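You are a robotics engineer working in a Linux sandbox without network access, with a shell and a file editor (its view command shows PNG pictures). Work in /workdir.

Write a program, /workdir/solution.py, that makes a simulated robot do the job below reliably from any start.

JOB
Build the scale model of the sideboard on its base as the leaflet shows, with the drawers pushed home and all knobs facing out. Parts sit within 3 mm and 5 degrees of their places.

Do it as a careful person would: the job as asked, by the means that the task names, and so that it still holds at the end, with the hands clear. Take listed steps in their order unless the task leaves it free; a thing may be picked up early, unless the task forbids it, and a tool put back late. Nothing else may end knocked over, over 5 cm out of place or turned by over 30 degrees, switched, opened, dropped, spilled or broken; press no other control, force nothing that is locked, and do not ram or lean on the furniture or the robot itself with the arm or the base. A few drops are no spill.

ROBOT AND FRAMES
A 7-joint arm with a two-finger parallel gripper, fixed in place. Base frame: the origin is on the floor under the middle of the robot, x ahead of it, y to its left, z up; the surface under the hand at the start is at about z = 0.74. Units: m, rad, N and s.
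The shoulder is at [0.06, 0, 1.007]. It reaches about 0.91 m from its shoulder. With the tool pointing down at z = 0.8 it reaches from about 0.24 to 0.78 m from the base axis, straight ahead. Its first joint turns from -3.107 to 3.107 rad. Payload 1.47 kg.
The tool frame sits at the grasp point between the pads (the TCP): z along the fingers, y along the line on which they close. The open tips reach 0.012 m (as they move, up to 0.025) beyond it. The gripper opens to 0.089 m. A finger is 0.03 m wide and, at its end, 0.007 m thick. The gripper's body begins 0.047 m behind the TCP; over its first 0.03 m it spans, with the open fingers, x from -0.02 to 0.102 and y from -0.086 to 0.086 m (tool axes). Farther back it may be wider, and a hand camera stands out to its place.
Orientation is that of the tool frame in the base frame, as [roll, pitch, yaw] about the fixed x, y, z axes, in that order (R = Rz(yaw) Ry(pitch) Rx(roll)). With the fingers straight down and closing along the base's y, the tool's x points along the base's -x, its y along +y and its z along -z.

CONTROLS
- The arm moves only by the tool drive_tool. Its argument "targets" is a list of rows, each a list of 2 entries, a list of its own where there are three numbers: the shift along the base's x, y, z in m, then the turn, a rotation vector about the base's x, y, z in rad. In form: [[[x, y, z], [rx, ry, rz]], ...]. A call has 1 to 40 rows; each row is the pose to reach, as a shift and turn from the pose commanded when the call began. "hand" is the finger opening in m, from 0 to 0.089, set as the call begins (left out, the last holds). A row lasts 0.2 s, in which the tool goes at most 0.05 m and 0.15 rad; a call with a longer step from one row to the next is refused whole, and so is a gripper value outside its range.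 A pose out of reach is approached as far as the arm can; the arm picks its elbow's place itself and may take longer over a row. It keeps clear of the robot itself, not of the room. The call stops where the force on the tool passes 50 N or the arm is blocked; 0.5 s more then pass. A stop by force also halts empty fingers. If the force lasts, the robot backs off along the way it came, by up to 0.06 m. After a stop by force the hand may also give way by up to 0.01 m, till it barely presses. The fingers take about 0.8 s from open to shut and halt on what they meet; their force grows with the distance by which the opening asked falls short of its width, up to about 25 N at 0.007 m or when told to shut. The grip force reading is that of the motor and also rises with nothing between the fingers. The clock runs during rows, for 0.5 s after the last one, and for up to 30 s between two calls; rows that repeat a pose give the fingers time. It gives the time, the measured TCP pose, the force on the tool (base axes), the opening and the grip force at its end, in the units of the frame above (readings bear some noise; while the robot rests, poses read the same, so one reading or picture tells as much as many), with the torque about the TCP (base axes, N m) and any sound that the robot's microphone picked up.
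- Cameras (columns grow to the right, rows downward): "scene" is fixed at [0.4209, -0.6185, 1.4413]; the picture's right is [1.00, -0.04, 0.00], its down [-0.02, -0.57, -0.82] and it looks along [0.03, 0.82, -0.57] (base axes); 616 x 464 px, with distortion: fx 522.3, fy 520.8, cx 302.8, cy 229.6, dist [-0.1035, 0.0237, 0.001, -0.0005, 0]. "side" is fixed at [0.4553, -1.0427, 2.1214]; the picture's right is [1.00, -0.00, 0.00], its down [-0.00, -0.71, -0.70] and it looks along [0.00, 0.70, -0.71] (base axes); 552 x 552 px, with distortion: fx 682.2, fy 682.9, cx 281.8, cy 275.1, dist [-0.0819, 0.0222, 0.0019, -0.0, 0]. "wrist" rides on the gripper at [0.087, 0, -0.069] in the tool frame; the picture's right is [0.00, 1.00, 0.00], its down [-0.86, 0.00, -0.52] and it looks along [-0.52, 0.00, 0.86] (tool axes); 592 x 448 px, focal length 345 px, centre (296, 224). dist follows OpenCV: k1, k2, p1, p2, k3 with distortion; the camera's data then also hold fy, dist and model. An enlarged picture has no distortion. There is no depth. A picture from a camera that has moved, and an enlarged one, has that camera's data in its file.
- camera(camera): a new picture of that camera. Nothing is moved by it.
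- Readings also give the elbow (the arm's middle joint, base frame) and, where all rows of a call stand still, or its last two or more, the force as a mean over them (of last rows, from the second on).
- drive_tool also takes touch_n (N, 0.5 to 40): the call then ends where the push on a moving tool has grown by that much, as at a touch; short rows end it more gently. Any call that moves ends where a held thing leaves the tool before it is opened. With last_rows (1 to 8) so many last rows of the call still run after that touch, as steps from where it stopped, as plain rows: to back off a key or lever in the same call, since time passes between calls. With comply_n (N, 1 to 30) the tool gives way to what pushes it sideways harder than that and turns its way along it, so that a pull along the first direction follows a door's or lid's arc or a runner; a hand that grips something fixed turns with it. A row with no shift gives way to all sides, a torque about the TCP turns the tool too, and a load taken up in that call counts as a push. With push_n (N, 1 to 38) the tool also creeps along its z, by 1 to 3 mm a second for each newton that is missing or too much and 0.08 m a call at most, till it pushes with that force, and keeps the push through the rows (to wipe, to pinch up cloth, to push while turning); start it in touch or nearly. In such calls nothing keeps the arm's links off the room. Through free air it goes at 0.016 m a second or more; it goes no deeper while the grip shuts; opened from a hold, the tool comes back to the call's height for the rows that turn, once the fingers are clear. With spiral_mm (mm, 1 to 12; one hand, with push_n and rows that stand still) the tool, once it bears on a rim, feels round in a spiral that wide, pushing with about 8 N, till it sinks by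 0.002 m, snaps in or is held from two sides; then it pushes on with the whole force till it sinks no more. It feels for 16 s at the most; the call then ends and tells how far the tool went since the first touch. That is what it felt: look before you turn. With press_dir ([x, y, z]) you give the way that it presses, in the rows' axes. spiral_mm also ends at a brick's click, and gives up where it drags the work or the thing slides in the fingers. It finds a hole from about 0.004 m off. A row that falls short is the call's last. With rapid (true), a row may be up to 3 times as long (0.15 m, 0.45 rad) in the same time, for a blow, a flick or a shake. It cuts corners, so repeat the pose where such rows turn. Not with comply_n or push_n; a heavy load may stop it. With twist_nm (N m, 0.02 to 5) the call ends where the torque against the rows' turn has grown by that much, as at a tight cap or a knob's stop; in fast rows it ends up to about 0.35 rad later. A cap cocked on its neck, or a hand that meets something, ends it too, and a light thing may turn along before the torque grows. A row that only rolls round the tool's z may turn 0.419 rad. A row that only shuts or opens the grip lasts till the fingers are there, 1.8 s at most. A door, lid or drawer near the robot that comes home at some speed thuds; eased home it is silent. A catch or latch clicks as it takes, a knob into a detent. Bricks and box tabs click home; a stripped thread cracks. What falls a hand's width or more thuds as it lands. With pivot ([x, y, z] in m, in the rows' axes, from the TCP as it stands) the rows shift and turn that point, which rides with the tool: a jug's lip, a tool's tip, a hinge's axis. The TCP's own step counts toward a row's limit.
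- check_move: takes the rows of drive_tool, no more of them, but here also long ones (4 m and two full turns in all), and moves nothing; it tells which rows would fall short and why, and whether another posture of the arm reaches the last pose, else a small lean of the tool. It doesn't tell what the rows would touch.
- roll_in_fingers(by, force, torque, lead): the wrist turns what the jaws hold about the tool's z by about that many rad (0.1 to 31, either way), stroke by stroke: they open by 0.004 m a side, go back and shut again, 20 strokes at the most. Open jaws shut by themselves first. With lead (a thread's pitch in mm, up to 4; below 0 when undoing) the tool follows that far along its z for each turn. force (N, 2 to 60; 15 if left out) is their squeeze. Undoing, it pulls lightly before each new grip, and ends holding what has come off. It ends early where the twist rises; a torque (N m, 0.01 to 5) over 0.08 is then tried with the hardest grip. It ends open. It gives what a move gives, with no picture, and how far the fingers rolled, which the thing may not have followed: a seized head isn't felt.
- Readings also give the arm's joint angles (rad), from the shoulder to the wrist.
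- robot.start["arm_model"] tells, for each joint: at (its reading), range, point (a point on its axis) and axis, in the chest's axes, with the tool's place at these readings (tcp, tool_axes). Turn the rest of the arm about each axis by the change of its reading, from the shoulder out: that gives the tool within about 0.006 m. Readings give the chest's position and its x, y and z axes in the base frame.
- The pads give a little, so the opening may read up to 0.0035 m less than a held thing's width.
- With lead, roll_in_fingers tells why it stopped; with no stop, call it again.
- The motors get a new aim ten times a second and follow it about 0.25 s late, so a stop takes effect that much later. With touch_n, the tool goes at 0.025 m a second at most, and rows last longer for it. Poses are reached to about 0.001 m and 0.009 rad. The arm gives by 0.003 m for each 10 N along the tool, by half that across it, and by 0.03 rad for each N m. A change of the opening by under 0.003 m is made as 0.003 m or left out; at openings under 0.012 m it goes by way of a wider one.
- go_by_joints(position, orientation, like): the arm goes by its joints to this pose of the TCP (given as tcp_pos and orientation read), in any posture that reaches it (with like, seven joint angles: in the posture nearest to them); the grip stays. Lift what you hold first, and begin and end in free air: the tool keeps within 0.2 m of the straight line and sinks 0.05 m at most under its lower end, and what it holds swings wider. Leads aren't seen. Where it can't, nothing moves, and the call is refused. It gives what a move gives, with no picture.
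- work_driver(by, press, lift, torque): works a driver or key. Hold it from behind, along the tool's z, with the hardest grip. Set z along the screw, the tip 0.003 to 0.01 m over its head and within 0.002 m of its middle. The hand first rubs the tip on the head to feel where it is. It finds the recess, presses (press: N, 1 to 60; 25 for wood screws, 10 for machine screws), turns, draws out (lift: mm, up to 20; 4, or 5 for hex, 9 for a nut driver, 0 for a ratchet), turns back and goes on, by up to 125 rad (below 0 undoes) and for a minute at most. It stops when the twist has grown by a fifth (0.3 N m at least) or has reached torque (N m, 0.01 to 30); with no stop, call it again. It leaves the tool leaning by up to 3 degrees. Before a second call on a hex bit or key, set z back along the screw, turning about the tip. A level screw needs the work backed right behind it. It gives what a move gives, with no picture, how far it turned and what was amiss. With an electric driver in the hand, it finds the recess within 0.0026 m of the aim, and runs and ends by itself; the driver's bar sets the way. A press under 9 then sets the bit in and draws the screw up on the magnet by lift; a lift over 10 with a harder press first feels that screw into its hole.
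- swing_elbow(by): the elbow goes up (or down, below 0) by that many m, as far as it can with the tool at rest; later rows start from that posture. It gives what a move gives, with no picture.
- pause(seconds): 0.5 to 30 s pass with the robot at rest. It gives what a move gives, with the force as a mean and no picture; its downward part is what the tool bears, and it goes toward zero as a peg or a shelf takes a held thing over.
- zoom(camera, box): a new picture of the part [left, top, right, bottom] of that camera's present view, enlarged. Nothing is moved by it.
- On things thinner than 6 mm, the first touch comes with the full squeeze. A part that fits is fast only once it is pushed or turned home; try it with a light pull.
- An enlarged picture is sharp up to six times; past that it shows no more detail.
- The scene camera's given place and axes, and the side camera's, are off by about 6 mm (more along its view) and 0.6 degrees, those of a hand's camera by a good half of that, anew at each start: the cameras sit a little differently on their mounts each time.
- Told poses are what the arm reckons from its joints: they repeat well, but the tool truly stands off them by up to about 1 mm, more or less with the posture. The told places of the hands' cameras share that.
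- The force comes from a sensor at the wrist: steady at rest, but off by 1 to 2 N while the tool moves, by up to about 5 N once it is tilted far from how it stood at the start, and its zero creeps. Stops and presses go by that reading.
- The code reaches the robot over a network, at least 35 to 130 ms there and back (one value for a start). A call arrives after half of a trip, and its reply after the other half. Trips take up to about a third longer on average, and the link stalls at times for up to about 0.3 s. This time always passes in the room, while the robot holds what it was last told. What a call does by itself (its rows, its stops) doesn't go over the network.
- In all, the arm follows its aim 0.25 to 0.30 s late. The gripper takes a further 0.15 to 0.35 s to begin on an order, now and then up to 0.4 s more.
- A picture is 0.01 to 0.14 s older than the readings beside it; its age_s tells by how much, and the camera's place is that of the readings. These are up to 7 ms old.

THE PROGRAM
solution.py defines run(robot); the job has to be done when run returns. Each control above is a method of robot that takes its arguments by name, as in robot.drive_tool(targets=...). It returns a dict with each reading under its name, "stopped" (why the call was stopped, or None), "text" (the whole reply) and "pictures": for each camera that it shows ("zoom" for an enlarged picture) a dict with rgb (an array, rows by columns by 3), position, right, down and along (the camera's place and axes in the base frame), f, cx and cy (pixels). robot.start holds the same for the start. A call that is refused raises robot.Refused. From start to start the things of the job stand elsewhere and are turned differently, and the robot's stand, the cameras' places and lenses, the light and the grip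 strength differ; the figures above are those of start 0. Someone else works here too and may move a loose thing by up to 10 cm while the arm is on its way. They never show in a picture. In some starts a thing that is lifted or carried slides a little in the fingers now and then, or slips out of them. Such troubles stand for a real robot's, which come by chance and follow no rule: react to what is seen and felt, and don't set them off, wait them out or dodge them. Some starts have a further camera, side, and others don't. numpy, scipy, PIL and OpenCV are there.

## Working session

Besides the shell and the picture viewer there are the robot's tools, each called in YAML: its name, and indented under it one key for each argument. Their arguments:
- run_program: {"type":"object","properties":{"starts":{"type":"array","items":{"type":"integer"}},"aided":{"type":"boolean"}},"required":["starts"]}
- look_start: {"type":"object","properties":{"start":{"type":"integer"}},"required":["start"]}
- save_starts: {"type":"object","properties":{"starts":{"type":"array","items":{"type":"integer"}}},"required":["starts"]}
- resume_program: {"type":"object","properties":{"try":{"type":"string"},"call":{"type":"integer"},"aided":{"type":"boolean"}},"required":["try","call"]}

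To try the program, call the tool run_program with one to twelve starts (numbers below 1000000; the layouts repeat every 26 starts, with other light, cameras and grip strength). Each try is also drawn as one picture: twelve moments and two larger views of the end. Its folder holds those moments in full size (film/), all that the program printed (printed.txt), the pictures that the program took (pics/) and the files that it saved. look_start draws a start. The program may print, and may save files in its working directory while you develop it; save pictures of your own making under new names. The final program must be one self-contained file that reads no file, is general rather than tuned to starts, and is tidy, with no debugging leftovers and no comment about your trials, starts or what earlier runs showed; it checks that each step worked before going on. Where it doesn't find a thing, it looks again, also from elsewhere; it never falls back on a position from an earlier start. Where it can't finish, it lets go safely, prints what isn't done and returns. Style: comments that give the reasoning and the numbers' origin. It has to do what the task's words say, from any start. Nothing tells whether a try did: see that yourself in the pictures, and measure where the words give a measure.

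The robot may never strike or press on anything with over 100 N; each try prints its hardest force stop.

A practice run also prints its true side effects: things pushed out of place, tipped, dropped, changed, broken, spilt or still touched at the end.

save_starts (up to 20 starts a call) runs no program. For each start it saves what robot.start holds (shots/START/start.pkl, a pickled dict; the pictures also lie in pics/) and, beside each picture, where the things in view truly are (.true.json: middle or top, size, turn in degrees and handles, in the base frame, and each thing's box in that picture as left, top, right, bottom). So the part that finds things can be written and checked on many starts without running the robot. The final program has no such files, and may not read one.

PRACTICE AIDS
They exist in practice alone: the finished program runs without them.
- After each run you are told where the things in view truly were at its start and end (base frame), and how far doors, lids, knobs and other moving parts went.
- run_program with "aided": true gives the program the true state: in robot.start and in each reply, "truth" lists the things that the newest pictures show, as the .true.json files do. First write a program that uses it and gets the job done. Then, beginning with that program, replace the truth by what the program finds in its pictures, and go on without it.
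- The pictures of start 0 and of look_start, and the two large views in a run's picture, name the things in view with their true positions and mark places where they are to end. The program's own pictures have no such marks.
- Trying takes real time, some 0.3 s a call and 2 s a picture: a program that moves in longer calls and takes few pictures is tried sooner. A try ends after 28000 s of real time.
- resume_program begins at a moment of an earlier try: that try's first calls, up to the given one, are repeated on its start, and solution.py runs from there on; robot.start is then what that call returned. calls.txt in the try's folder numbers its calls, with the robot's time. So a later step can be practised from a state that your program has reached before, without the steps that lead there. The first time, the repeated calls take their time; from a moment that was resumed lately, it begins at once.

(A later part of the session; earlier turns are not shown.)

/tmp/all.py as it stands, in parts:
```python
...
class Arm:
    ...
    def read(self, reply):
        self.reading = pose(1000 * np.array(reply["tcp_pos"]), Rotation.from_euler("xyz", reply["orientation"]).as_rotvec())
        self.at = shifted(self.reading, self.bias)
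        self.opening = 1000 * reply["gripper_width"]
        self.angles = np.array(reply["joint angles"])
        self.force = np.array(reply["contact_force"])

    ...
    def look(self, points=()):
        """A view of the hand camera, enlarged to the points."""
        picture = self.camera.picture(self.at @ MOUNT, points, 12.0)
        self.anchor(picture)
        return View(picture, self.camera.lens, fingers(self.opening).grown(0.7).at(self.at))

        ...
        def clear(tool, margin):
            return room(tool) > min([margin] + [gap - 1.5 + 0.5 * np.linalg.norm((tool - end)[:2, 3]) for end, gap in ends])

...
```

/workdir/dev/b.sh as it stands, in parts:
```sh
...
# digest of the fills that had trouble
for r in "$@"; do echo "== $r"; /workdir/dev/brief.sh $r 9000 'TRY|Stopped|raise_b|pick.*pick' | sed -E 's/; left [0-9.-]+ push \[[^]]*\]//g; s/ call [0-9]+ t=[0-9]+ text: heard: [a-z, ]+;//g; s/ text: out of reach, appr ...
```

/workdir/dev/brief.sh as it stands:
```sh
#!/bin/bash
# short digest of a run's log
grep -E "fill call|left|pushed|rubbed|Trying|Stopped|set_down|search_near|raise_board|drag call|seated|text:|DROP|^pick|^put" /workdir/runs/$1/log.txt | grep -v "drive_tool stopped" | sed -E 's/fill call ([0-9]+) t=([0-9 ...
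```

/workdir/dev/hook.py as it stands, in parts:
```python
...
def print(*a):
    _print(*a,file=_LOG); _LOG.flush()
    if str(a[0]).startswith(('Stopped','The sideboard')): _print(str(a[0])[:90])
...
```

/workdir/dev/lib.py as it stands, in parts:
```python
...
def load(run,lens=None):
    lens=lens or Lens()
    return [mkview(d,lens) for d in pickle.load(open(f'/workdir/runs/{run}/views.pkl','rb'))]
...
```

```bash
cd /workdir && for r in runs/03[245]_*; do dev/brief.sh $(basename $r) 1500 'push \[' | sed -E 's/pick@[^;]*;//; s/; ?seat.*//; s/ call [0-9]+ t=[0-9]+ text: heard: [a-z, ]+;//g; s/left ([0-9.-]+); left [0-9.-]+ push/L\1/g; s/  */ /g' | cut -c1-230 | sed "s/^/$(basename $r | sed 's/_start/_/') /"; done | sort -k3,4 | head -90
```

```text
032_79 [120] divider:;put; left 5.0 short; left 5.0 push [-0. 0.3 -0.4]; left 0.3 short
032_79 [145] divider:;put; left 6.2 short; left 6.2 push [-1.9 0.8 -4.1]; left 0.4 short
032_82 [96] divider:;put; left 4.8 short; left 4.8 push [-0.6 0.4 -0.2]; left 0.3 short
032_83 [125] divider:;put; left 5.4 short; left 5.4 push [ 0.2 -0. 0.1]; left 0.2 short
032_83 [150] divider:;put; left 6.6 short; left 6.6 push [-1.6 0.3 -2.4]; left 0.2 short
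034_78 [105] divider:;put; left 5.4 short; left 5.4 push [-0. 0. -0.1]; left 0.2 short
034_86 [101] divider:;put; left 5.4 short; left 5.4 push [-1.6 -0.6 -4.1]; left -0.1 short
034_86 [126] divider:;put; left 5.1 short; left 5.1 push [-0.3 -0.3 -0.2]; left 0.2 short
034_88 [143] divider:;put; left 6.1 short; left 6.1 push [-1.6 0.2 -4.1]; left 0.4 short
034_89 [120] divider:;put; left 5.5 short; left 5.5 push [-0.4 0.5 0. ]; left -0.1 short
035_104 [121] divider:;put; left 5.3 short; left 5.3 push [-0.4 0.4 -0.3]; left 0.3 short
035_105 [143] divider:;put; left 5.2 short; left 5.2 push [-0.1 -0.2 -0.1]; left -0.0 short
035_107 [147] divider:;put; left 5.5 short; left 5.5 push [-0.1 0.3 0. ]; left 0.2 short
035_109 [149] divider:;put; left 5.5 short; left 5.5 push [ 0. -0.1 0.2]; left 6.0 short; left 6.0 push [-2.1 0.4 -4.5]; left 5.6 short; left 5.6 push [-0.3 0.4 0.2]; left 0.5 short
035_110 [124] divider:;put; left 5.6 short; left 5.6 push [-1.4 0.5 -4.3]; left -0.1 short
035_111 [140] divider:;put; left 5.1 short; left 5.1 push [-0.4 0.1 -0.1]; left 0.4 short
035_114 [148] divider:;put; left 6.1 short; left 6.1 push [-0.4 -0.2 0.5]; left 0.5 short
035_116 [120] divider:;put; left 5.5 short; left 5.5 push [-0.3 0.3 -0.1]; left 0.2 short
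032_80 [493] door:;put; left 5.1 short; left 5.1 push [ 0.9 1.4 -3.8]; left 5.1 short; left 5.1 push [ 0.7 1.3 -3.6]; left 5.0 short; left 5.0 push [-0.3 0.1 -3. ]; left 5.0 short; left 5.0 push [ 0.9 1.1 -3.6]; left 5.0 short; left 5.0 
034_88 [570] door:;put; left 88.6 short; left 88.6 push [0.4 0.2 0.2]; left -3.5 short
034_89 [512] door:;put; left 90.2 short; left 90.2 push [-0.1 0.5 -3.8]; left 0.4 short
035_107 [445] door:;put; left 90.0 short; left 90.0 push [ 0.4 1. -2.8]; left 0.5 short
035_111 [485] door:;put; left 82.4 short; left 82.4 push [ 0. -0. -0.1]; left 79.4 short; left 79.4 push [-0.3 -0.1 -1.5]; left 77.1 short; left 77.1 push [-0.4 -0.1 -0.8]; left 75.7 short; left 75.7 push [ 0.1 0.8 -3.7]; left 75.3 short;
032_83 [421] drawer:;put; left 4.2 short; left 4.2 push [-0.2 -4.2 -1.6]; left -2.0 short
034_78 [77] end:;put; left 5.9 short; left 5.9 push [-1.3 1. -4.3]; left 5.0 short; left 5.0 push [ 0.3 -0. -0.2]; left 0.1 short
034_85 ;[54] end:;put; left 5.8 short; left 5.8 push [-1.6 -1. -3.9]; left 0.3 short
034_86 ;[54] end:;put; left 4.5 short; left 4.5 push [-0.4 -0.1 -0.1]; left -3.5 short
034_90 [76] end:;put; left 5.4 short; left 5.4 push [-0.2 0.1 -0.3]; left 0.4 short
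035_107 [78] end:;put; left 5.5 short; left 5.5 push [-0.1 0. 0.1]; left 0.1 short
035_110 [77] end:;put; left 5.2 short; left 5.2 push [-0.1 0.7 -0.3]; left -0.0 short
035_114 [79] end:;put; left 5.2 short; left 5.2 push [-0.1 0.4 0.2]; left 0.4 short
032_81 [321] narrow backboard:;put; left 89.7 short; left 89.7 push [-0. -0.3 0. ]; left 0.5 short
034_84 [302] narrow backboard:;put; left 89.1 short; left 89.1 push [ 0.1 -0.2 -0.3]; left 0.5 short
034_85 [299] narrow backboard:;put; left 90.3 short; left 90.3 push [ 0.9 0.3 -3.3]; left 0.5 short
034_87 [315] narrow backboard:;put; left 90.3 short; left 90.3 push [ 0.2 -0.6 -3.8]; left 90.3 short; left 90.3 push [-0.4 -0.7 -3.5]; left 90.1 short; left 90.1 push [ 0.1 -0.5 -3.4]; left 0.6 short
034_87 [348] narrow backboard:;put; left 90.5 short; left 90.5 push [ 0.1 -0.6 -3.2]; left 91.0 short; left 91.0 push [-0.2 -0.6 -3.3]; left 1.0 short
034_88 [373] narrow backboard:;put; left 90.3 short; left 90.3 push [-0. -0.7 -2.1]; left 89.4 short; left 89.4 push [ 0.1 0.1 -0.5]; left 90.8 short; left 90.8 push [ 0.5 0.1 -3.5]; left 90.7 short; left 90.7 push [ 0.3 -0.3 -3.1]; left
034_88 [419] narrow backboard:;put; left 90.4 short; left 90.4 push [ 0.3 -0.6 -3.6]; left 0.6 short
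034_89 [314] narrow backboard:;put; left 90.5 short; left 90.5 push [ 0.1 -0.5 -3.2]; left 89.8 short; left 89.8 push [ 0. 0. -0.2]; left 0.6 short
035_104 [320] narrow backboard:;put; left 89.5 short; left 89.5 push [-0.2 -0.6 -3.3]; left 90.7 short; left 90.7 push [ 0.4 -0.5 -3.6]; left 0.5 short
035_104 [350] narrow backboard:;put; left 90.5 short; left 90.5 push [-0.1 -0.1 -3.6]; left 0.5 short
035_105 [328] narrow backboard:;put; left 90.0 short; left 90.0 push [-0.1 -0.4 -3.3]; left 90.2 short; left 90.2 push [ 0. -0.4 -3. ]; left 0.8 short
035_107 [318] narrow backboard:;put; left 89.1 short; left 89.1 push [-0.4 0.6 -0.3]; left 0.5 short
035_108 [325] narrow backboard:;put; left 90.1 short; left 90.1 push [-0.4 0.8 -3.1]; left 0.8 short
035_110 [338] narrow backboard:;put; left 89.1 short; left 89.1 push [-0.8 -0.1 -0.4]; left 0.7 short
035_112 [311] narrow backboard:;put; left 89.7 short; left 89.7 push [-0.1 0.1 0.2]; left 0.7 short
035_113 [326] narrow backboard:;put; left 89.8 short; left 89.8 push [ 0.2 -0.6 -3. ]; left 0.7 short
035_114 [480] narrow backboard:;put; left 90.3 short; left 90.3 push [ 0.3 -0.7 -3.6]; left 0.5 short
032_79 [315] narrow shelf:;put; left 1.3 short; left 1.3 push [ 1.2 -0.4 -1.8]; left 1.7 short; left 1.7 push [ 1.5 -1.9 -3.9]; left 0.8 short
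032_82 [212] narrow shelf:;put; left 1.7 short; left 1.7 push [-0.6 1.3 -3.6]; left 0.4 short
032_83 [243] narrow shelf:;put; left 1.7 short; left 1.7 push [-0.2 2.4 -3.7]; left 0.0 short
034_86 [239] narrow shelf:;put; left 1.9 short; left 1.9 push [-0.4 2.3 -3.5]; left 0.2 short
034_87 [212] narrow shelf:;put; left 1.4 short; left 1.4 push [-0.1 -1.7 -3.9]; left 0.0 short
034_87 [242] narrow shelf:;put; left 1.9 short; left 1.9 push [-0.2 0.2 0. ]; left 0.3 short
034_89 [211] narrow shelf:;put; left 1.5 short; left 1.5 push [-0.4 2.4 -3.9]; left 1.5 short; left 1.5 push [-0.5 3. -4.8]; left -0.2 short
035_104 [240] narrow shelf:;put; left 2.1 short; left 2.1 push [ 0.1 -2.2 -3.5]; left -0.1 short
035_105 [213] narrow shelf:;put; left 1.9 short; left 1.9 push [-0.2 -1.9 -3.3]; left 0.2 short
035_107 [219] narrow shelf:;put; left 2.0 short; left 2.0 push [-0.2 -2.4 -4.1]; left 0.3 short
035_107 [248] narrow shelf:;put; left 2.2 short; left 2.2 push [-0.1 -2. -3.7]; left 0.3 short
035_109 [225] narrow shelf:;put; left 2.0 short; left 2.0 push [ 0. -2.5 -3.5]; left 0.1 short
035_112 [235] narrow shelf:;put; left 1.3 short; left 1.3 push [ 0.4 -0.7 -2.1]; left 1.7 short; left 1.7 push [-0.7 2.5 -4.1]; left 0.1 short
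035_114 [219] narrow shelf:;put; left 2.0 short; left 2.0 push [ 0.1 -0.4 -0.8]; left 0.3 short
035_116 [216] narrow shelf:;put; left 2.0 short; left 2.0 push [ 0. -0.1 -0.3]; left 1.1 short
035_104 [525] top plank:;drag@529 top plank by [-32. -31. 0.] turn 0;put; left 4.5 short; left 4.5 push [-0. -1. -4.2]; left 4.4 short; left 4.4 push [ 0.6 -1. -4.3]; left 4.3 short; left 4.3 push [-0.3 -1.1 -4. ]; left 0.0 short; pushed 
032_81 [481] top plank:;put; left 7.2 short; left 7.2 push [-0.3 1.3 -4.9]; left 0.1 short
032_82 [494] top plank:;put; left 6.7 short; left 6.7 push [ 0.4 -0.9 -3.8]; left 6.7 short; left 6.7 push [-0. -0.6 -3.5]; left 5.4 short; left 5.4 push [-0.7 1.7 -4. ]; left -0.2 short
034_88 [621] top plank:;put; left 7.3 short; left 7.3 push [ 0.2 -0.4 -3.8]; left 7.3 short; left 7.3 push [ 0.6 1.1 -4.2]; left 6.3 short; left 6.3 push [ 0.7 1. -2.9]; left 0.5 short
035_110 [486] top plank:;put; left 5.9 short; left 5.9 push [-0.2 1.6 -4.5]; left -0.4 short
035_112 [536] top plank:;put; left 6.2 short; left 6.2 push [-0.1 1.3 -3. ]; left 0.5 short
035_113 [474] top plank:;put; left 6.2 short; left 6.2 push [ 0.1 1.1 -3.1]; left 0.1 short
034_88 [317] wide backboard:;put; left 90.7 short; left 90.7 push [ 0.5 -0.3 -2.9]; left 0.4 short
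034_88 [343] wide backboard:;put; left 90.5 short; left 90.5 push [ 0.3 0.2 -3. ]; left 90.5 short; left 90.5 push [-0.3 -0.5 -3. ]; left 0.4 short
034_89 [261] wide backboard:;put; left 90.6 short; left 90.6 push [ 0.2 -0.4 -3.3]; left 90.7 short; left 90.7 push [ 0.3 -0.1 -4.1]; left 0.4 short
035_104 [269] wide backboard:;put; left 90.5 short; left 90.5 push [ 0.6 -0.6 -3.6]; left 0.6 short
035_108 [278] wide backboard:;put; left 90.5 short; left 90.5 push [0.1 0.2 0.2]; left 0.8 short
035_110 [261] wide backboard:;put; left 90.5 short; left 90.5 push [-0.3 0.1 -3.1]; left 90.3 short; left 90.3 push [ 0.6 -1.1 -3. ]; left 0.4 short
032_82 [165] wide shelf:;put; left 1.6 short; left 1.6 push [-0.6 2.2 -3.5]; left 0.2 short
034_78 [174] wide shelf:;put; left 2.0 short; left 2.0 push [-0.7 -2.2 -3.6]; left 2.2 short; left 2.2 push [-0.1 -0.9 -3.5]; left 49.1 short; left 49.1 push [-0.1 0.2 -0.1]; left 2.0 short; left 2.0 push [-0.6 -1.6 -3.8]; left 1.8 short
034_87 [187] wide shelf:;put; left 1.2 short; left 1.2 push [ 0.1 0.1 -1.5]; left -0.2 short
035_106 [166] wide shelf:;put; left 1.3 short; left 1.3 push [ 0.6 0.1 -1. ]; left 0.9 short
035_107 [194] wide shelf:;put; left 1.6 short; left 1.6 push [ 0.2 -0.9 -1.3]; left 0.1 short
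035_111 [187] wide shelf:;put; left 2.0 short; left 2.0 push [-0.5 1.1 -3.1]; left 2.1 short; left 2.1 push [-0.6 1.2 -3.2]; left 0.6 short
035_116 [191] wide shelf:;put; left 1.6 short; left 1.6 push [-0.5 1.8 -1.9]; left 0.0 short
```

```bash
cd /workdir && cat > dev/t_bias.py <<'E'
from dev.lib import *
import glob,re,collections
from scipy.spatial.transform import Rotation as Rot
hits=collections.defaultdict(list); ends=collections.defaultdict(list); seats=collections.defaultdict(list)
for run in sorted(glob.glob('runs/03[245]_*')):
    R=pickle.load(open(run+'/rec.pkl','rb')); calls={c[0]:c for c in R['calls']}; base=R['states'][0]['base']
    kind=None; lines=open(run+'/log.txt').read().split('\n'); last=None
    for l in lines:
        m=re.match(r'fill call (\d+).*===== ([a-z ]+) lens',l)
        if m: kind=m[2]; first=True
        m=re.match(r'put call (\d+).*: \(([-\d.]+) ([-\d.]+) ([-\d.]+)',l)
        if m: n0=int(m[1]); pos=tuple(round(float(m[k])) for k in (2,3,4))
        m=re.match(r'\s+call (\d+) .*stopped',l)
        if m: last=int(m[1])
        m=re.match(r'\s+left ([-\d.]+) push \[(.*)\]',l)
        if m and first:
            T=Rot.from_euler('xyz',calls[last][3]['orientation']).as_matrix(); p=np.array(m[2].split(),float)
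            if p[2]<-1.5 or abs(p[1])>1.5: hits[kind].append(np.r_[float(m[1]),p,base[:3,:3].T@T@p,(base[:3,:3].T@T[:,0])[:2],pos[0]])
            first=False
        m=re.match(r'\s+seated: \[(.*)\] ([\d.]+) ([\d.]+)/',l)
        if m and float(m[3])>0.7: seats[kind].append(np.array(m[1].split(),float))
np.set_printoptions(linewidth=200,suppress=True,precision=1)
for k,v in hits.items():
    print(k,'left | tool push | model push | tool x in model | x'); print(np.array(v))
for k,v in seats.items(): print(k,len(v),np.median(v,0).round(2),np.std(v,0).round(2))
E
dev/py -m dev.t_bias
```

```text
Traceback (most recent call last):
  File "/workdir/dev/t_bias.py", line 6, in <module>
    R=pickle.load(open(run+'/rec.pkl','rb')); calls={c[0]:c for c in R['calls']}; base=R['states'][0]['base']
                                                                                       ~~~~~~~~~~~^^^
IndexError: list index out of range
```

```bash
cd /workdir && sed -i "s/; base=R\['states'\]\[0\]\['base'\]/\n    if not R['states']: continue\n    base=R['states'][0]['base']/" dev/t_bias.py && dev/py -m dev.t_bias
```

```text
divider left | tool push | model push | tool x in model | x
[[  6.2  -1.9   0.8  -4.1   0.8  -1.9   4.1  -0.    1.  -72. ]
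 [  6.6  -1.6   0.3  -2.4   0.3  -1.6   2.4   0.    1.  -72. ]
 [  5.4  -1.6  -0.6  -4.1  -0.6  -1.6   4.1   0.    1.   72. ]
 [  6.1  -1.6   0.2  -4.1   0.2  -1.6   4.1  -0.    1.  -72. ]
 [  5.6  -1.4   0.5  -4.3   0.5  -1.4   4.3   0.    1.    0. ]]
narrow shelf left | tool push | model push | tool x in model | x
[[  1.3   1.2  -0.4  -1.8  -0.1  -0.4   2.2  -0.9  -0.   36. ]
 [  1.7  -0.6   1.3  -3.6  -0.6  -1.3   3.6   1.    0.  -36. ]
 [  1.7  -0.2   2.4  -3.7  -0.2  -2.4   3.7   1.   -0.   36. ]
 [  1.9  -0.4   2.3  -3.5  -0.4  -2.3   3.5   1.   -0.   36. ]
 [  1.4  -0.1  -1.7  -3.9   0.1  -1.7   3.9  -1.   -0.  -36. ]
 [  1.5  -0.4   2.4  -3.9  -0.4  -2.3   3.9   1.   -0.  -36. ]
 [  2.1   0.1  -2.2  -3.5  -0.1  -2.2   3.5  -1.   -0.   36. ]
 [  1.9  -0.2  -1.9  -3.3   0.2  -1.9   3.3  -1.   -0.  -36. ]
 [  2.   -0.2  -2.4  -4.1   0.2  -2.3   4.1  -1.    0.  -36. ]
 [  2.2  -0.1  -2.   -3.7   0.1  -2.    3.7  -1.    0.   36. ]
 [  2.    0.   -2.5  -3.5   0.   -2.5   3.5  -1.    0.  -36. ]
 [  1.3   0.4  -0.7  -2.1   0.4   0.7   2.1   1.    0.   36. ]]
door left | tool push | model push | tool x in model | x
[[   5.1    0.9    1.4   -3.8    0.9   -1.4    3.8    1.     0.  -123. ]
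 [  90.2   -0.1    0.5   -3.8   -0.1   -0.5    3.8    1.     0.   123. ]
 [  90.     0.4    1.    -2.8    0.4   -1.     2.8    1.    -0.  -123. ]]
top plank left | tool push | model push | tool x in model | x
[[ 7.2 -0.3  1.3 -4.9 -0.3 -1.3  4.9  1.  -0.   0. ]
 [ 6.7  0.4 -0.9 -3.8  0.4  0.9  3.8  1.   0.   0. ]
 [ 7.3  0.2 -0.4 -3.8  0.2  0.4  3.8  1.   0.   0. ]
 [ 4.5 -0.  -1.  -4.2 -0.  -1.   4.2 -1.   0.   0. ]
 [ 5.9 -0.2  1.6 -4.5 -0.2 -1.6  4.5  1.   0.   0. ]
 [ 6.2 -0.1  1.3 -3.  -0.1 -1.3  3.   1.  -0.   0. ]
 [ 6.2  0.1  1.1 -3.1  0.1 -1.1  3.1  1.  -0.   0. ]]
wide shelf left | tool push | model push | tool x in model | x
[[   1.6   -0.6    2.2   -3.5   -0.6   -2.2    3.5    1.     0.  -123. ]
 [   2.    -0.7   -2.2   -3.6    0.7   -2.1    3.7   -1.    -0.  -123. ]
 [   2.    -0.5    1.1   -3.1   -0.5   -1.1    3.1    1.    -0.   123. ]
 [   1.6   -0.5    1.8   -1.9   -0.2   -1.8    2.     1.     0.   123. ]]
drawer left | tool push | model push | tool x in model | x
[[  4.2  -0.2  -4.2  -1.6   0.2  -4.2   1.6  -1.    0.  -36. ]]
end left | tool push | model push | tool x in model | x
[[   5.9   -1.3    1.    -4.3    1.    -1.3    4.3   -0.     1.  -174. ]
 [   5.8   -1.6   -1.    -3.9   -1.    -1.6    3.9    0.     1.   174. ]]
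narrow backboard left | tool push | model push | tool x in model | x
[[ 90.3   0.9   0.3  -3.3   0.9  -0.3   3.3   1.   -0.  -36. ]
 [ 90.3   0.2  -0.6  -3.8  -0.2  -0.6   3.8  -1.   -0.  -36. ]
 [ 90.5   0.1  -0.6  -3.2  -0.1  -0.6   3.2  -1.   -0.   36. ]
 [ 90.3  -0.   -0.7  -2.1  -0.   -0.7   2.1  -1.   -0.  -36. ]
 [ 90.4   0.3  -0.6  -3.6  -0.3  -0.6   3.6  -1.   -0.   36. ]
 [ 90.5   0.1  -0.5  -3.2  -0.1  -0.5   3.2  -1.   -0.  -36. ]
 [ 89.5  -0.2  -0.6  -3.3   0.2  -0.6   3.3  -1.   -0.  -36. ]
 [ 90.5  -0.1  -0.1  -3.6   0.1  -0.1   3.6  -1.   -0.   36. ]
 [ 90.   -0.1  -0.4  -3.3   0.1  -0.4   3.3  -1.    0.   36. ]
 [ 90.1  -0.4   0.8  -3.1  -0.4  -0.8   3.1   1.   -0.   36. ]
 [ 89.8   0.2  -0.6  -3.   -0.2  -0.6   3.   -1.   -0.   36. ]
 [ 90.3   0.3  -0.7  -3.6   0.3   0.7   3.6   1.   -0.   36. ]]
wide backboard left | tool push | model push | tool x in model | x
[[  90.7    0.5   -0.3   -2.9   -0.5   -0.3    2.9   -1.    -0.  -123. ]
 [  90.5    0.3    0.2   -3.    -0.3    0.2    3.    -1.    -0.   123. ]
 [  90.6    0.2   -0.4   -3.3   -0.2   -0.4    3.3   -1.    -0.  -123. ]
 [  90.5    0.6   -0.6   -3.6   -0.6   -0.6    3.6   -1.    -0.  -123. ]
 [  90.5   -0.3    0.1   -3.1    0.3    0.1    3.1   -1.    -0.  -123. ]]
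end 50 [-0.1  0.  -0.1] [0.1 0.1 0.1]
divider 74 [0. 0. 0.] [0.1 0.1 0.1]
wide shelf 52 [-0.1  0.2  0.1] [1.  0.2 0.2]
narrow shelf 60 [-0.4  0.1  0.2] [0.6 0.2 0.2]
wide backboard 50 [-0.2  0.   0.4] [0.9 0.2 0.1]
narrow backboard 49 [0.  0.1 0.4] [0.8 0.1 0.2]
drawer 104 [ 0.  -0.2  0.1] [0.9 0.9 0.8]
door 44 [0.1 0.  0.3] [0.3 0.2 0.1]
top plank 44 [-0.3  0.3 -0.6] [0.8 0.4 0.6]
```

```bash
cd /workdir && cat > dev/t_bias2.py <<'E'
from dev.lib import *
import glob,re,collections
from scipy.spatial.transform import Rotation as Rot
out=collections.defaultdict(list)
for run in sorted(glob.glob('runs/03[245]_*')):
    R=pickle.load(open(run+'/rec.pkl','rb'))
    if not R['states']: continue
    C=R['calls']; base=R['states'][0]['base'][:3,:3]
    fills=[(int(m[1]),m[2]) for m in re.finditer(r'fill call (\d+).*===== ([a-z ]+) lens',open(run+'/log.txt').read())]
    for (a,kind),(b,_) in zip(fills,fills[1:]+[(10**6,'')]):
        cs=[c for c in C if a<c[0]<=b]
        for i,c in enumerate(cs):
            if c[1]=='drive_tool' and c[2].get('touch_n')==5.0 and c[3]['gripper_width']<0.08 and c[3]['grip_force']>10 and i>3:
                # previous look position, previous go, then this
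                go=cs[i-1]; look=cs[i-2]
                if go[1]!='drive_tool' or look[1] not in('zoom','camera'): break
                p0,p1,p2=[1000*np.array(x[3]['tcp_pos']) for x in (look,go,c)]
                s1=1000*np.array(go[2]['targets'][-1][0]); s2=1000*np.array(c[2]['targets'][-1][0])
                e1=base.T@(p1-p0-s1); e2=base.T@(p2-p0-s1-s2)
                F=base.T@(np.array(c[3]['contact_force'])-np.array(go[3]['contact_force']))
                out[kind].append(np.r_[base.T@s1,e1[:2],e2[:2],F]); break
np.set_printoptions(linewidth=200,suppress=True,precision=2)
print('kind n | last correction | err after go | err after feel | F')
for k,v in out.items(): print('%-17s'%k,len(v),np.mean(v,0),'\n   sd               ',np.std(v,0))
E
dev/py -m dev.t_bias2
```

```text
Traceback (most recent call last):
  File "/workdir/dev/t_bias2.py", line 17, in <module>
    p0,p1,p2=[1000*np.array(x[3]['tcp_pos']) for x in (look,go,c)]
                            ~~~~^^^^^^^^^^^
KeyError: 'tcp_pos'
```

```bash
cd /workdir && dev/py - <<'E'
import pickle
R=pickle.load(open('runs/035_start104/rec.pkl','rb'))
for c in R['calls'][316:332]: print(c[0],c[1],{k:(v if k!='targets' else len(v)) for k,v in c[2].items()},list(c[3].keys())[:4], c[3].get('tcp_pos'))
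print(R['calls'][330][3]['text'])
E
```

```text
317 drive_tool {'targets': 2, 'hand': 0.05} ['stopped', 'text', 'time_s', 'tcp_pos'] [0.5251, 0.28, 0.9218]
318 zoom {'camera': 'wrist', 'box': [121, 72, 470, 336]} ['stopped', 'text', '1.70 times; it has an f, cx and cy of its own'] None
319 zoom {'camera': 'scene', 'box': [266, 203, 369, 280]} ['stopped', 'text', '5.97 times; it has an f, cx and cy of its own'] None
320 zoom {'camera': 'side', 'box': [285, 236, 377, 328]} ['stopped', 'text', '5.97 times; it has an f, cx and cy of its own'] None
321 drive_tool {'targets': 23, 'hand': 0.016} ['stopped', 'text', 'time_s', 'tcp_pos'] [0.5899, 0.1171, 0.9219]
322 drive_tool {'targets': 6, 'hand': 0.016} ['stopped', 'text', 'time_s', 'tcp_pos'] [0.5928, 0.1018, 0.8962]
323 zoom {'camera': 'wrist', 'box': [149, 98, 440, 319]} ['stopped', 'text', '2.03 times; it has an f, cx and cy of its own'] None
324 drive_tool {'targets': 2} ['stopped', 'text', 'time_s', 'tcp_pos'] [0.5927, 0.1015, 0.8672]
325 drive_tool {'targets': 13, 'touch_n': 5.0} ['stopped', 'text', 'time_s', 'tcp_pos'] [0.593, 0.1015, 0.846]
326 drive_tool {'targets': 1, 'hand': 0.0} ['stopped', 'text', 'time_s', 'tcp_pos'] [0.593, 0.1015, 0.846]
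327 drive_tool {'targets': 3} ['stopped', 'text', 'time_s', 'tcp_pos'] [0.5931, 0.101, 0.8663]
328 drive_tool {'targets': 28} ['stopped', 'text', 'time_s', 'tcp_pos'] [0.433, 0.3748, 1.0047]
329 drive_tool {'targets': 6} ['stopped', 'text', 'time_s', 'tcp_pos'] [0.4121, 0.3932, 0.9842]
330 zoom {'camera': 'wrist', 'box': [71, 83, 513, 418]} ['stopped', 'text', '1.34 times; it has an f, cx and cy of its own'] None
331 zoom {'camera': 'scene', 'box': [244, 161, 347, 238]} ['stopped', 'text', '5.96 times; it has an f, cx and cy of its own'] None
332 zoom {'camera': 'side', 'box': [256, 179, 348, 271]} ['stopped', 'text', '5.96 times; it has an f, cx and cy of its own'] None
5.96 times; it has an f, cx and cy of its own
```

```bash
cd /workdir && python3 - <<'E'
s=open('dev/t_bias2.py').read()
s=s.replace("p0,p1,p2=[","look=[x for x in cs[:i-1] if x[1]=='drive_tool'][-1]\n                p0,p1,p2=[")
open('dev/t_bias2.py','w').write(s)
E
dev/py -m dev.t_bias2
```

```text
kind n | last correction | err after go | err after feel | F
end               50 [-0.01 -0.07 -0.94  0.01  0.07 -0.01  0.22  0.05 -0.05  0.83] 
   sd                [0.39 0.35 0.32 0.5  0.35 0.3  0.28 0.28 0.22 0.35]
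divider           74 [-0.06 -0.01 -1.06 -0.07  0.11 -0.07  0.14  0.   -0.09  0.65] 
   sd                [0.34 0.38 0.39 0.39 0.45 0.32 0.25 0.28 0.27 0.4 ]
wide shelf        48 [ 0.06  0.04 -0.57  0.02  0.21  0.08  0.29 -0.   -0.2   0.73] 
   sd                [0.32 0.28 1.53 0.51 0.39 0.38 0.35 0.26 0.42 0.28]
narrow shelf      48 [-0.05  0.03 -0.84 -0.09  0.19 -0.05  0.28 -0.01 -0.26  0.67] 
   sd                [0.38 0.35 0.35 0.42 0.4  0.37 0.33 0.2  0.39 0.31]
wide backboard    48 [-0.03 -0.02 -0.95  0.05  0.14  0.02  0.34 -0.03 -0.26  0.75] 
   sd                [0.32 0.33 0.34 0.36 0.41 0.41 0.3  0.21 0.3  0.22]
narrow backboard  47 [ 0.02  0.09 -0.87  0.05  0.21  0.14  0.42  0.02 -0.24  0.71] 
   sd                [0.42 0.39 0.3  0.45 0.35 0.43 0.32 0.25 0.33 0.32]
drawer            68 [ 0.06  0.5  -0.11  0.03 -0.05 -0.   -0.33  0.   -0.51  0.28] 
   sd                [0.42 0.47 0.59 0.44 0.42 0.43 0.93 0.28 0.91 0.46]
door              44 [-0.11  0.02 -0.86  0.01  0.11  0.16  0.3  -0.   -0.22  0.85] 
   sd                [0.32 0.39 0.38 0.44 0.41 0.43 0.32 0.28 0.3  0.56]
top plank         42 [ 0.1   0.08 -0.91  0.1   0.17  0.16  0.29 -0.   -0.16  1.04] 
   sd                [0.36 0.39 0.44 0.44 0.38 0.38 0.38 0.33 0.4  0.99]
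```

```bash
cd /workdir && cat > dev/t_bias3.py <<'E'
from dev.lib import *
import glob,re,collections
from scipy.spatial.transform import Rotation as Rot
rows=[]
for run in sorted(glob.glob('runs/03[245]_*')):
    R=pickle.load(open(run+'/rec.pkl','rb'))
    C=[c for c in R['calls'] if c[1] not in('zoom','camera')]
    # chains of unstopped calls
    chain=[]
    def flush():
        if len(chain)>=6:
            E=np.array([c[0] for c in chain]); E=E-E.mean(0)
            for e,c in zip(E,chain): rows.append(np.r_[c[1]@e,c[2],c[3],c[4],len(chain),c[5]])
        chain.clear()
    cmd=None
    for c in C:
        p=1000*np.array(c[3]['tcp_pos'])
        bad=c[1]!='drive_tool' or c[3]['stopped'] or 'out of reach' in c[3]['text'] or 'push_n' in c[2]
        if bad or cmd is None: flush(); cmd=p.copy(); continue
        T=1000*np.array([t[0] for t in c[2]['targets']]); cmd=cmd+T[-1]
        r=np.r_[p[:2]-(60,0),0]; rad=np.linalg.norm(r); r/=rad; B=np.array([r,np.cross(Z,r),Z])
        steps=np.diff(np.r_[[[0,0,0]],T],axis=0); mv=[s for s in steps if np.linalg.norm(s)>1e-6]
        last=B@mv[-1] if mv else np.zeros(3)
        if np.linalg.norm(c[3]['contact_force'])<2: chain.append((p-cmd,B,last,rad,'touch_n' in c[2],c[3]['grip_force']>10))
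    flush()
rows=np.array(rows); np.set_printoptions(linewidth=200,suppress=True,precision=2)
e,last,rad,touch=rows[:,:3],rows[:,3:6],rows[:,6],rows[:,7]>0
n=np.linalg.norm(last,axis=1); d=last/np.maximum(n,1e-9)[:,None]
for name,m in dict(still=n==0,down_small=(d[:,2]<-0.5)&(n<3)&~touch,down_touch=(d[:,2]<-0.9)&touch,down_mid=(d[:,2]<-0.9)&(n>3)&(n<25)&~touch,down_big=(d[:,2]<-0.9)&(n>25),up=(d[:,2]>0.9),out=d[:,0]>0.7,inn=d[:,0]<-0.7,left=d[:,1]>.7,right=d[:,1]<-.7).items():
    print('%-12s'%name,m.sum(),'mean',e[m].mean(0),'sd',e[m].std(0))
E
dev/py -m dev.t_bias3
```

```text
still        1029 mean [ 0.04 -0.02  0.06] sd [0.21 0.21 0.26]
down_small   702 mean [ 0.07 -0.    0.06] sd [0.29 0.3  0.28]
down_touch   517 mean [ 0.06 -0.02 -0.05] sd [0.21 0.22 0.26]
down_mid     872 mean [-0.08  0.01 -0.06] sd [0.26 0.28 0.28]
down_big     1245 mean [-0.1   0.   -0.08] sd [0.28 0.29 0.29]
up           1524 mean [-0.01 -0.01  0.09] sd [0.27 0.24 0.28]
out          321 mean [ 0.06  0.03 -0.11] sd [0.31 0.29 0.28]
inn          203 mean [ 0.05  0.03 -0.02] sd [0.26 0.3  0.29]
left         294 mean [ 0.03  0.07 -0.01] sd [0.29 0.31 0.31]
right        418 mean [ 0.03 -0.05 -0.01] sd [0.3  0.3  0.28]
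```

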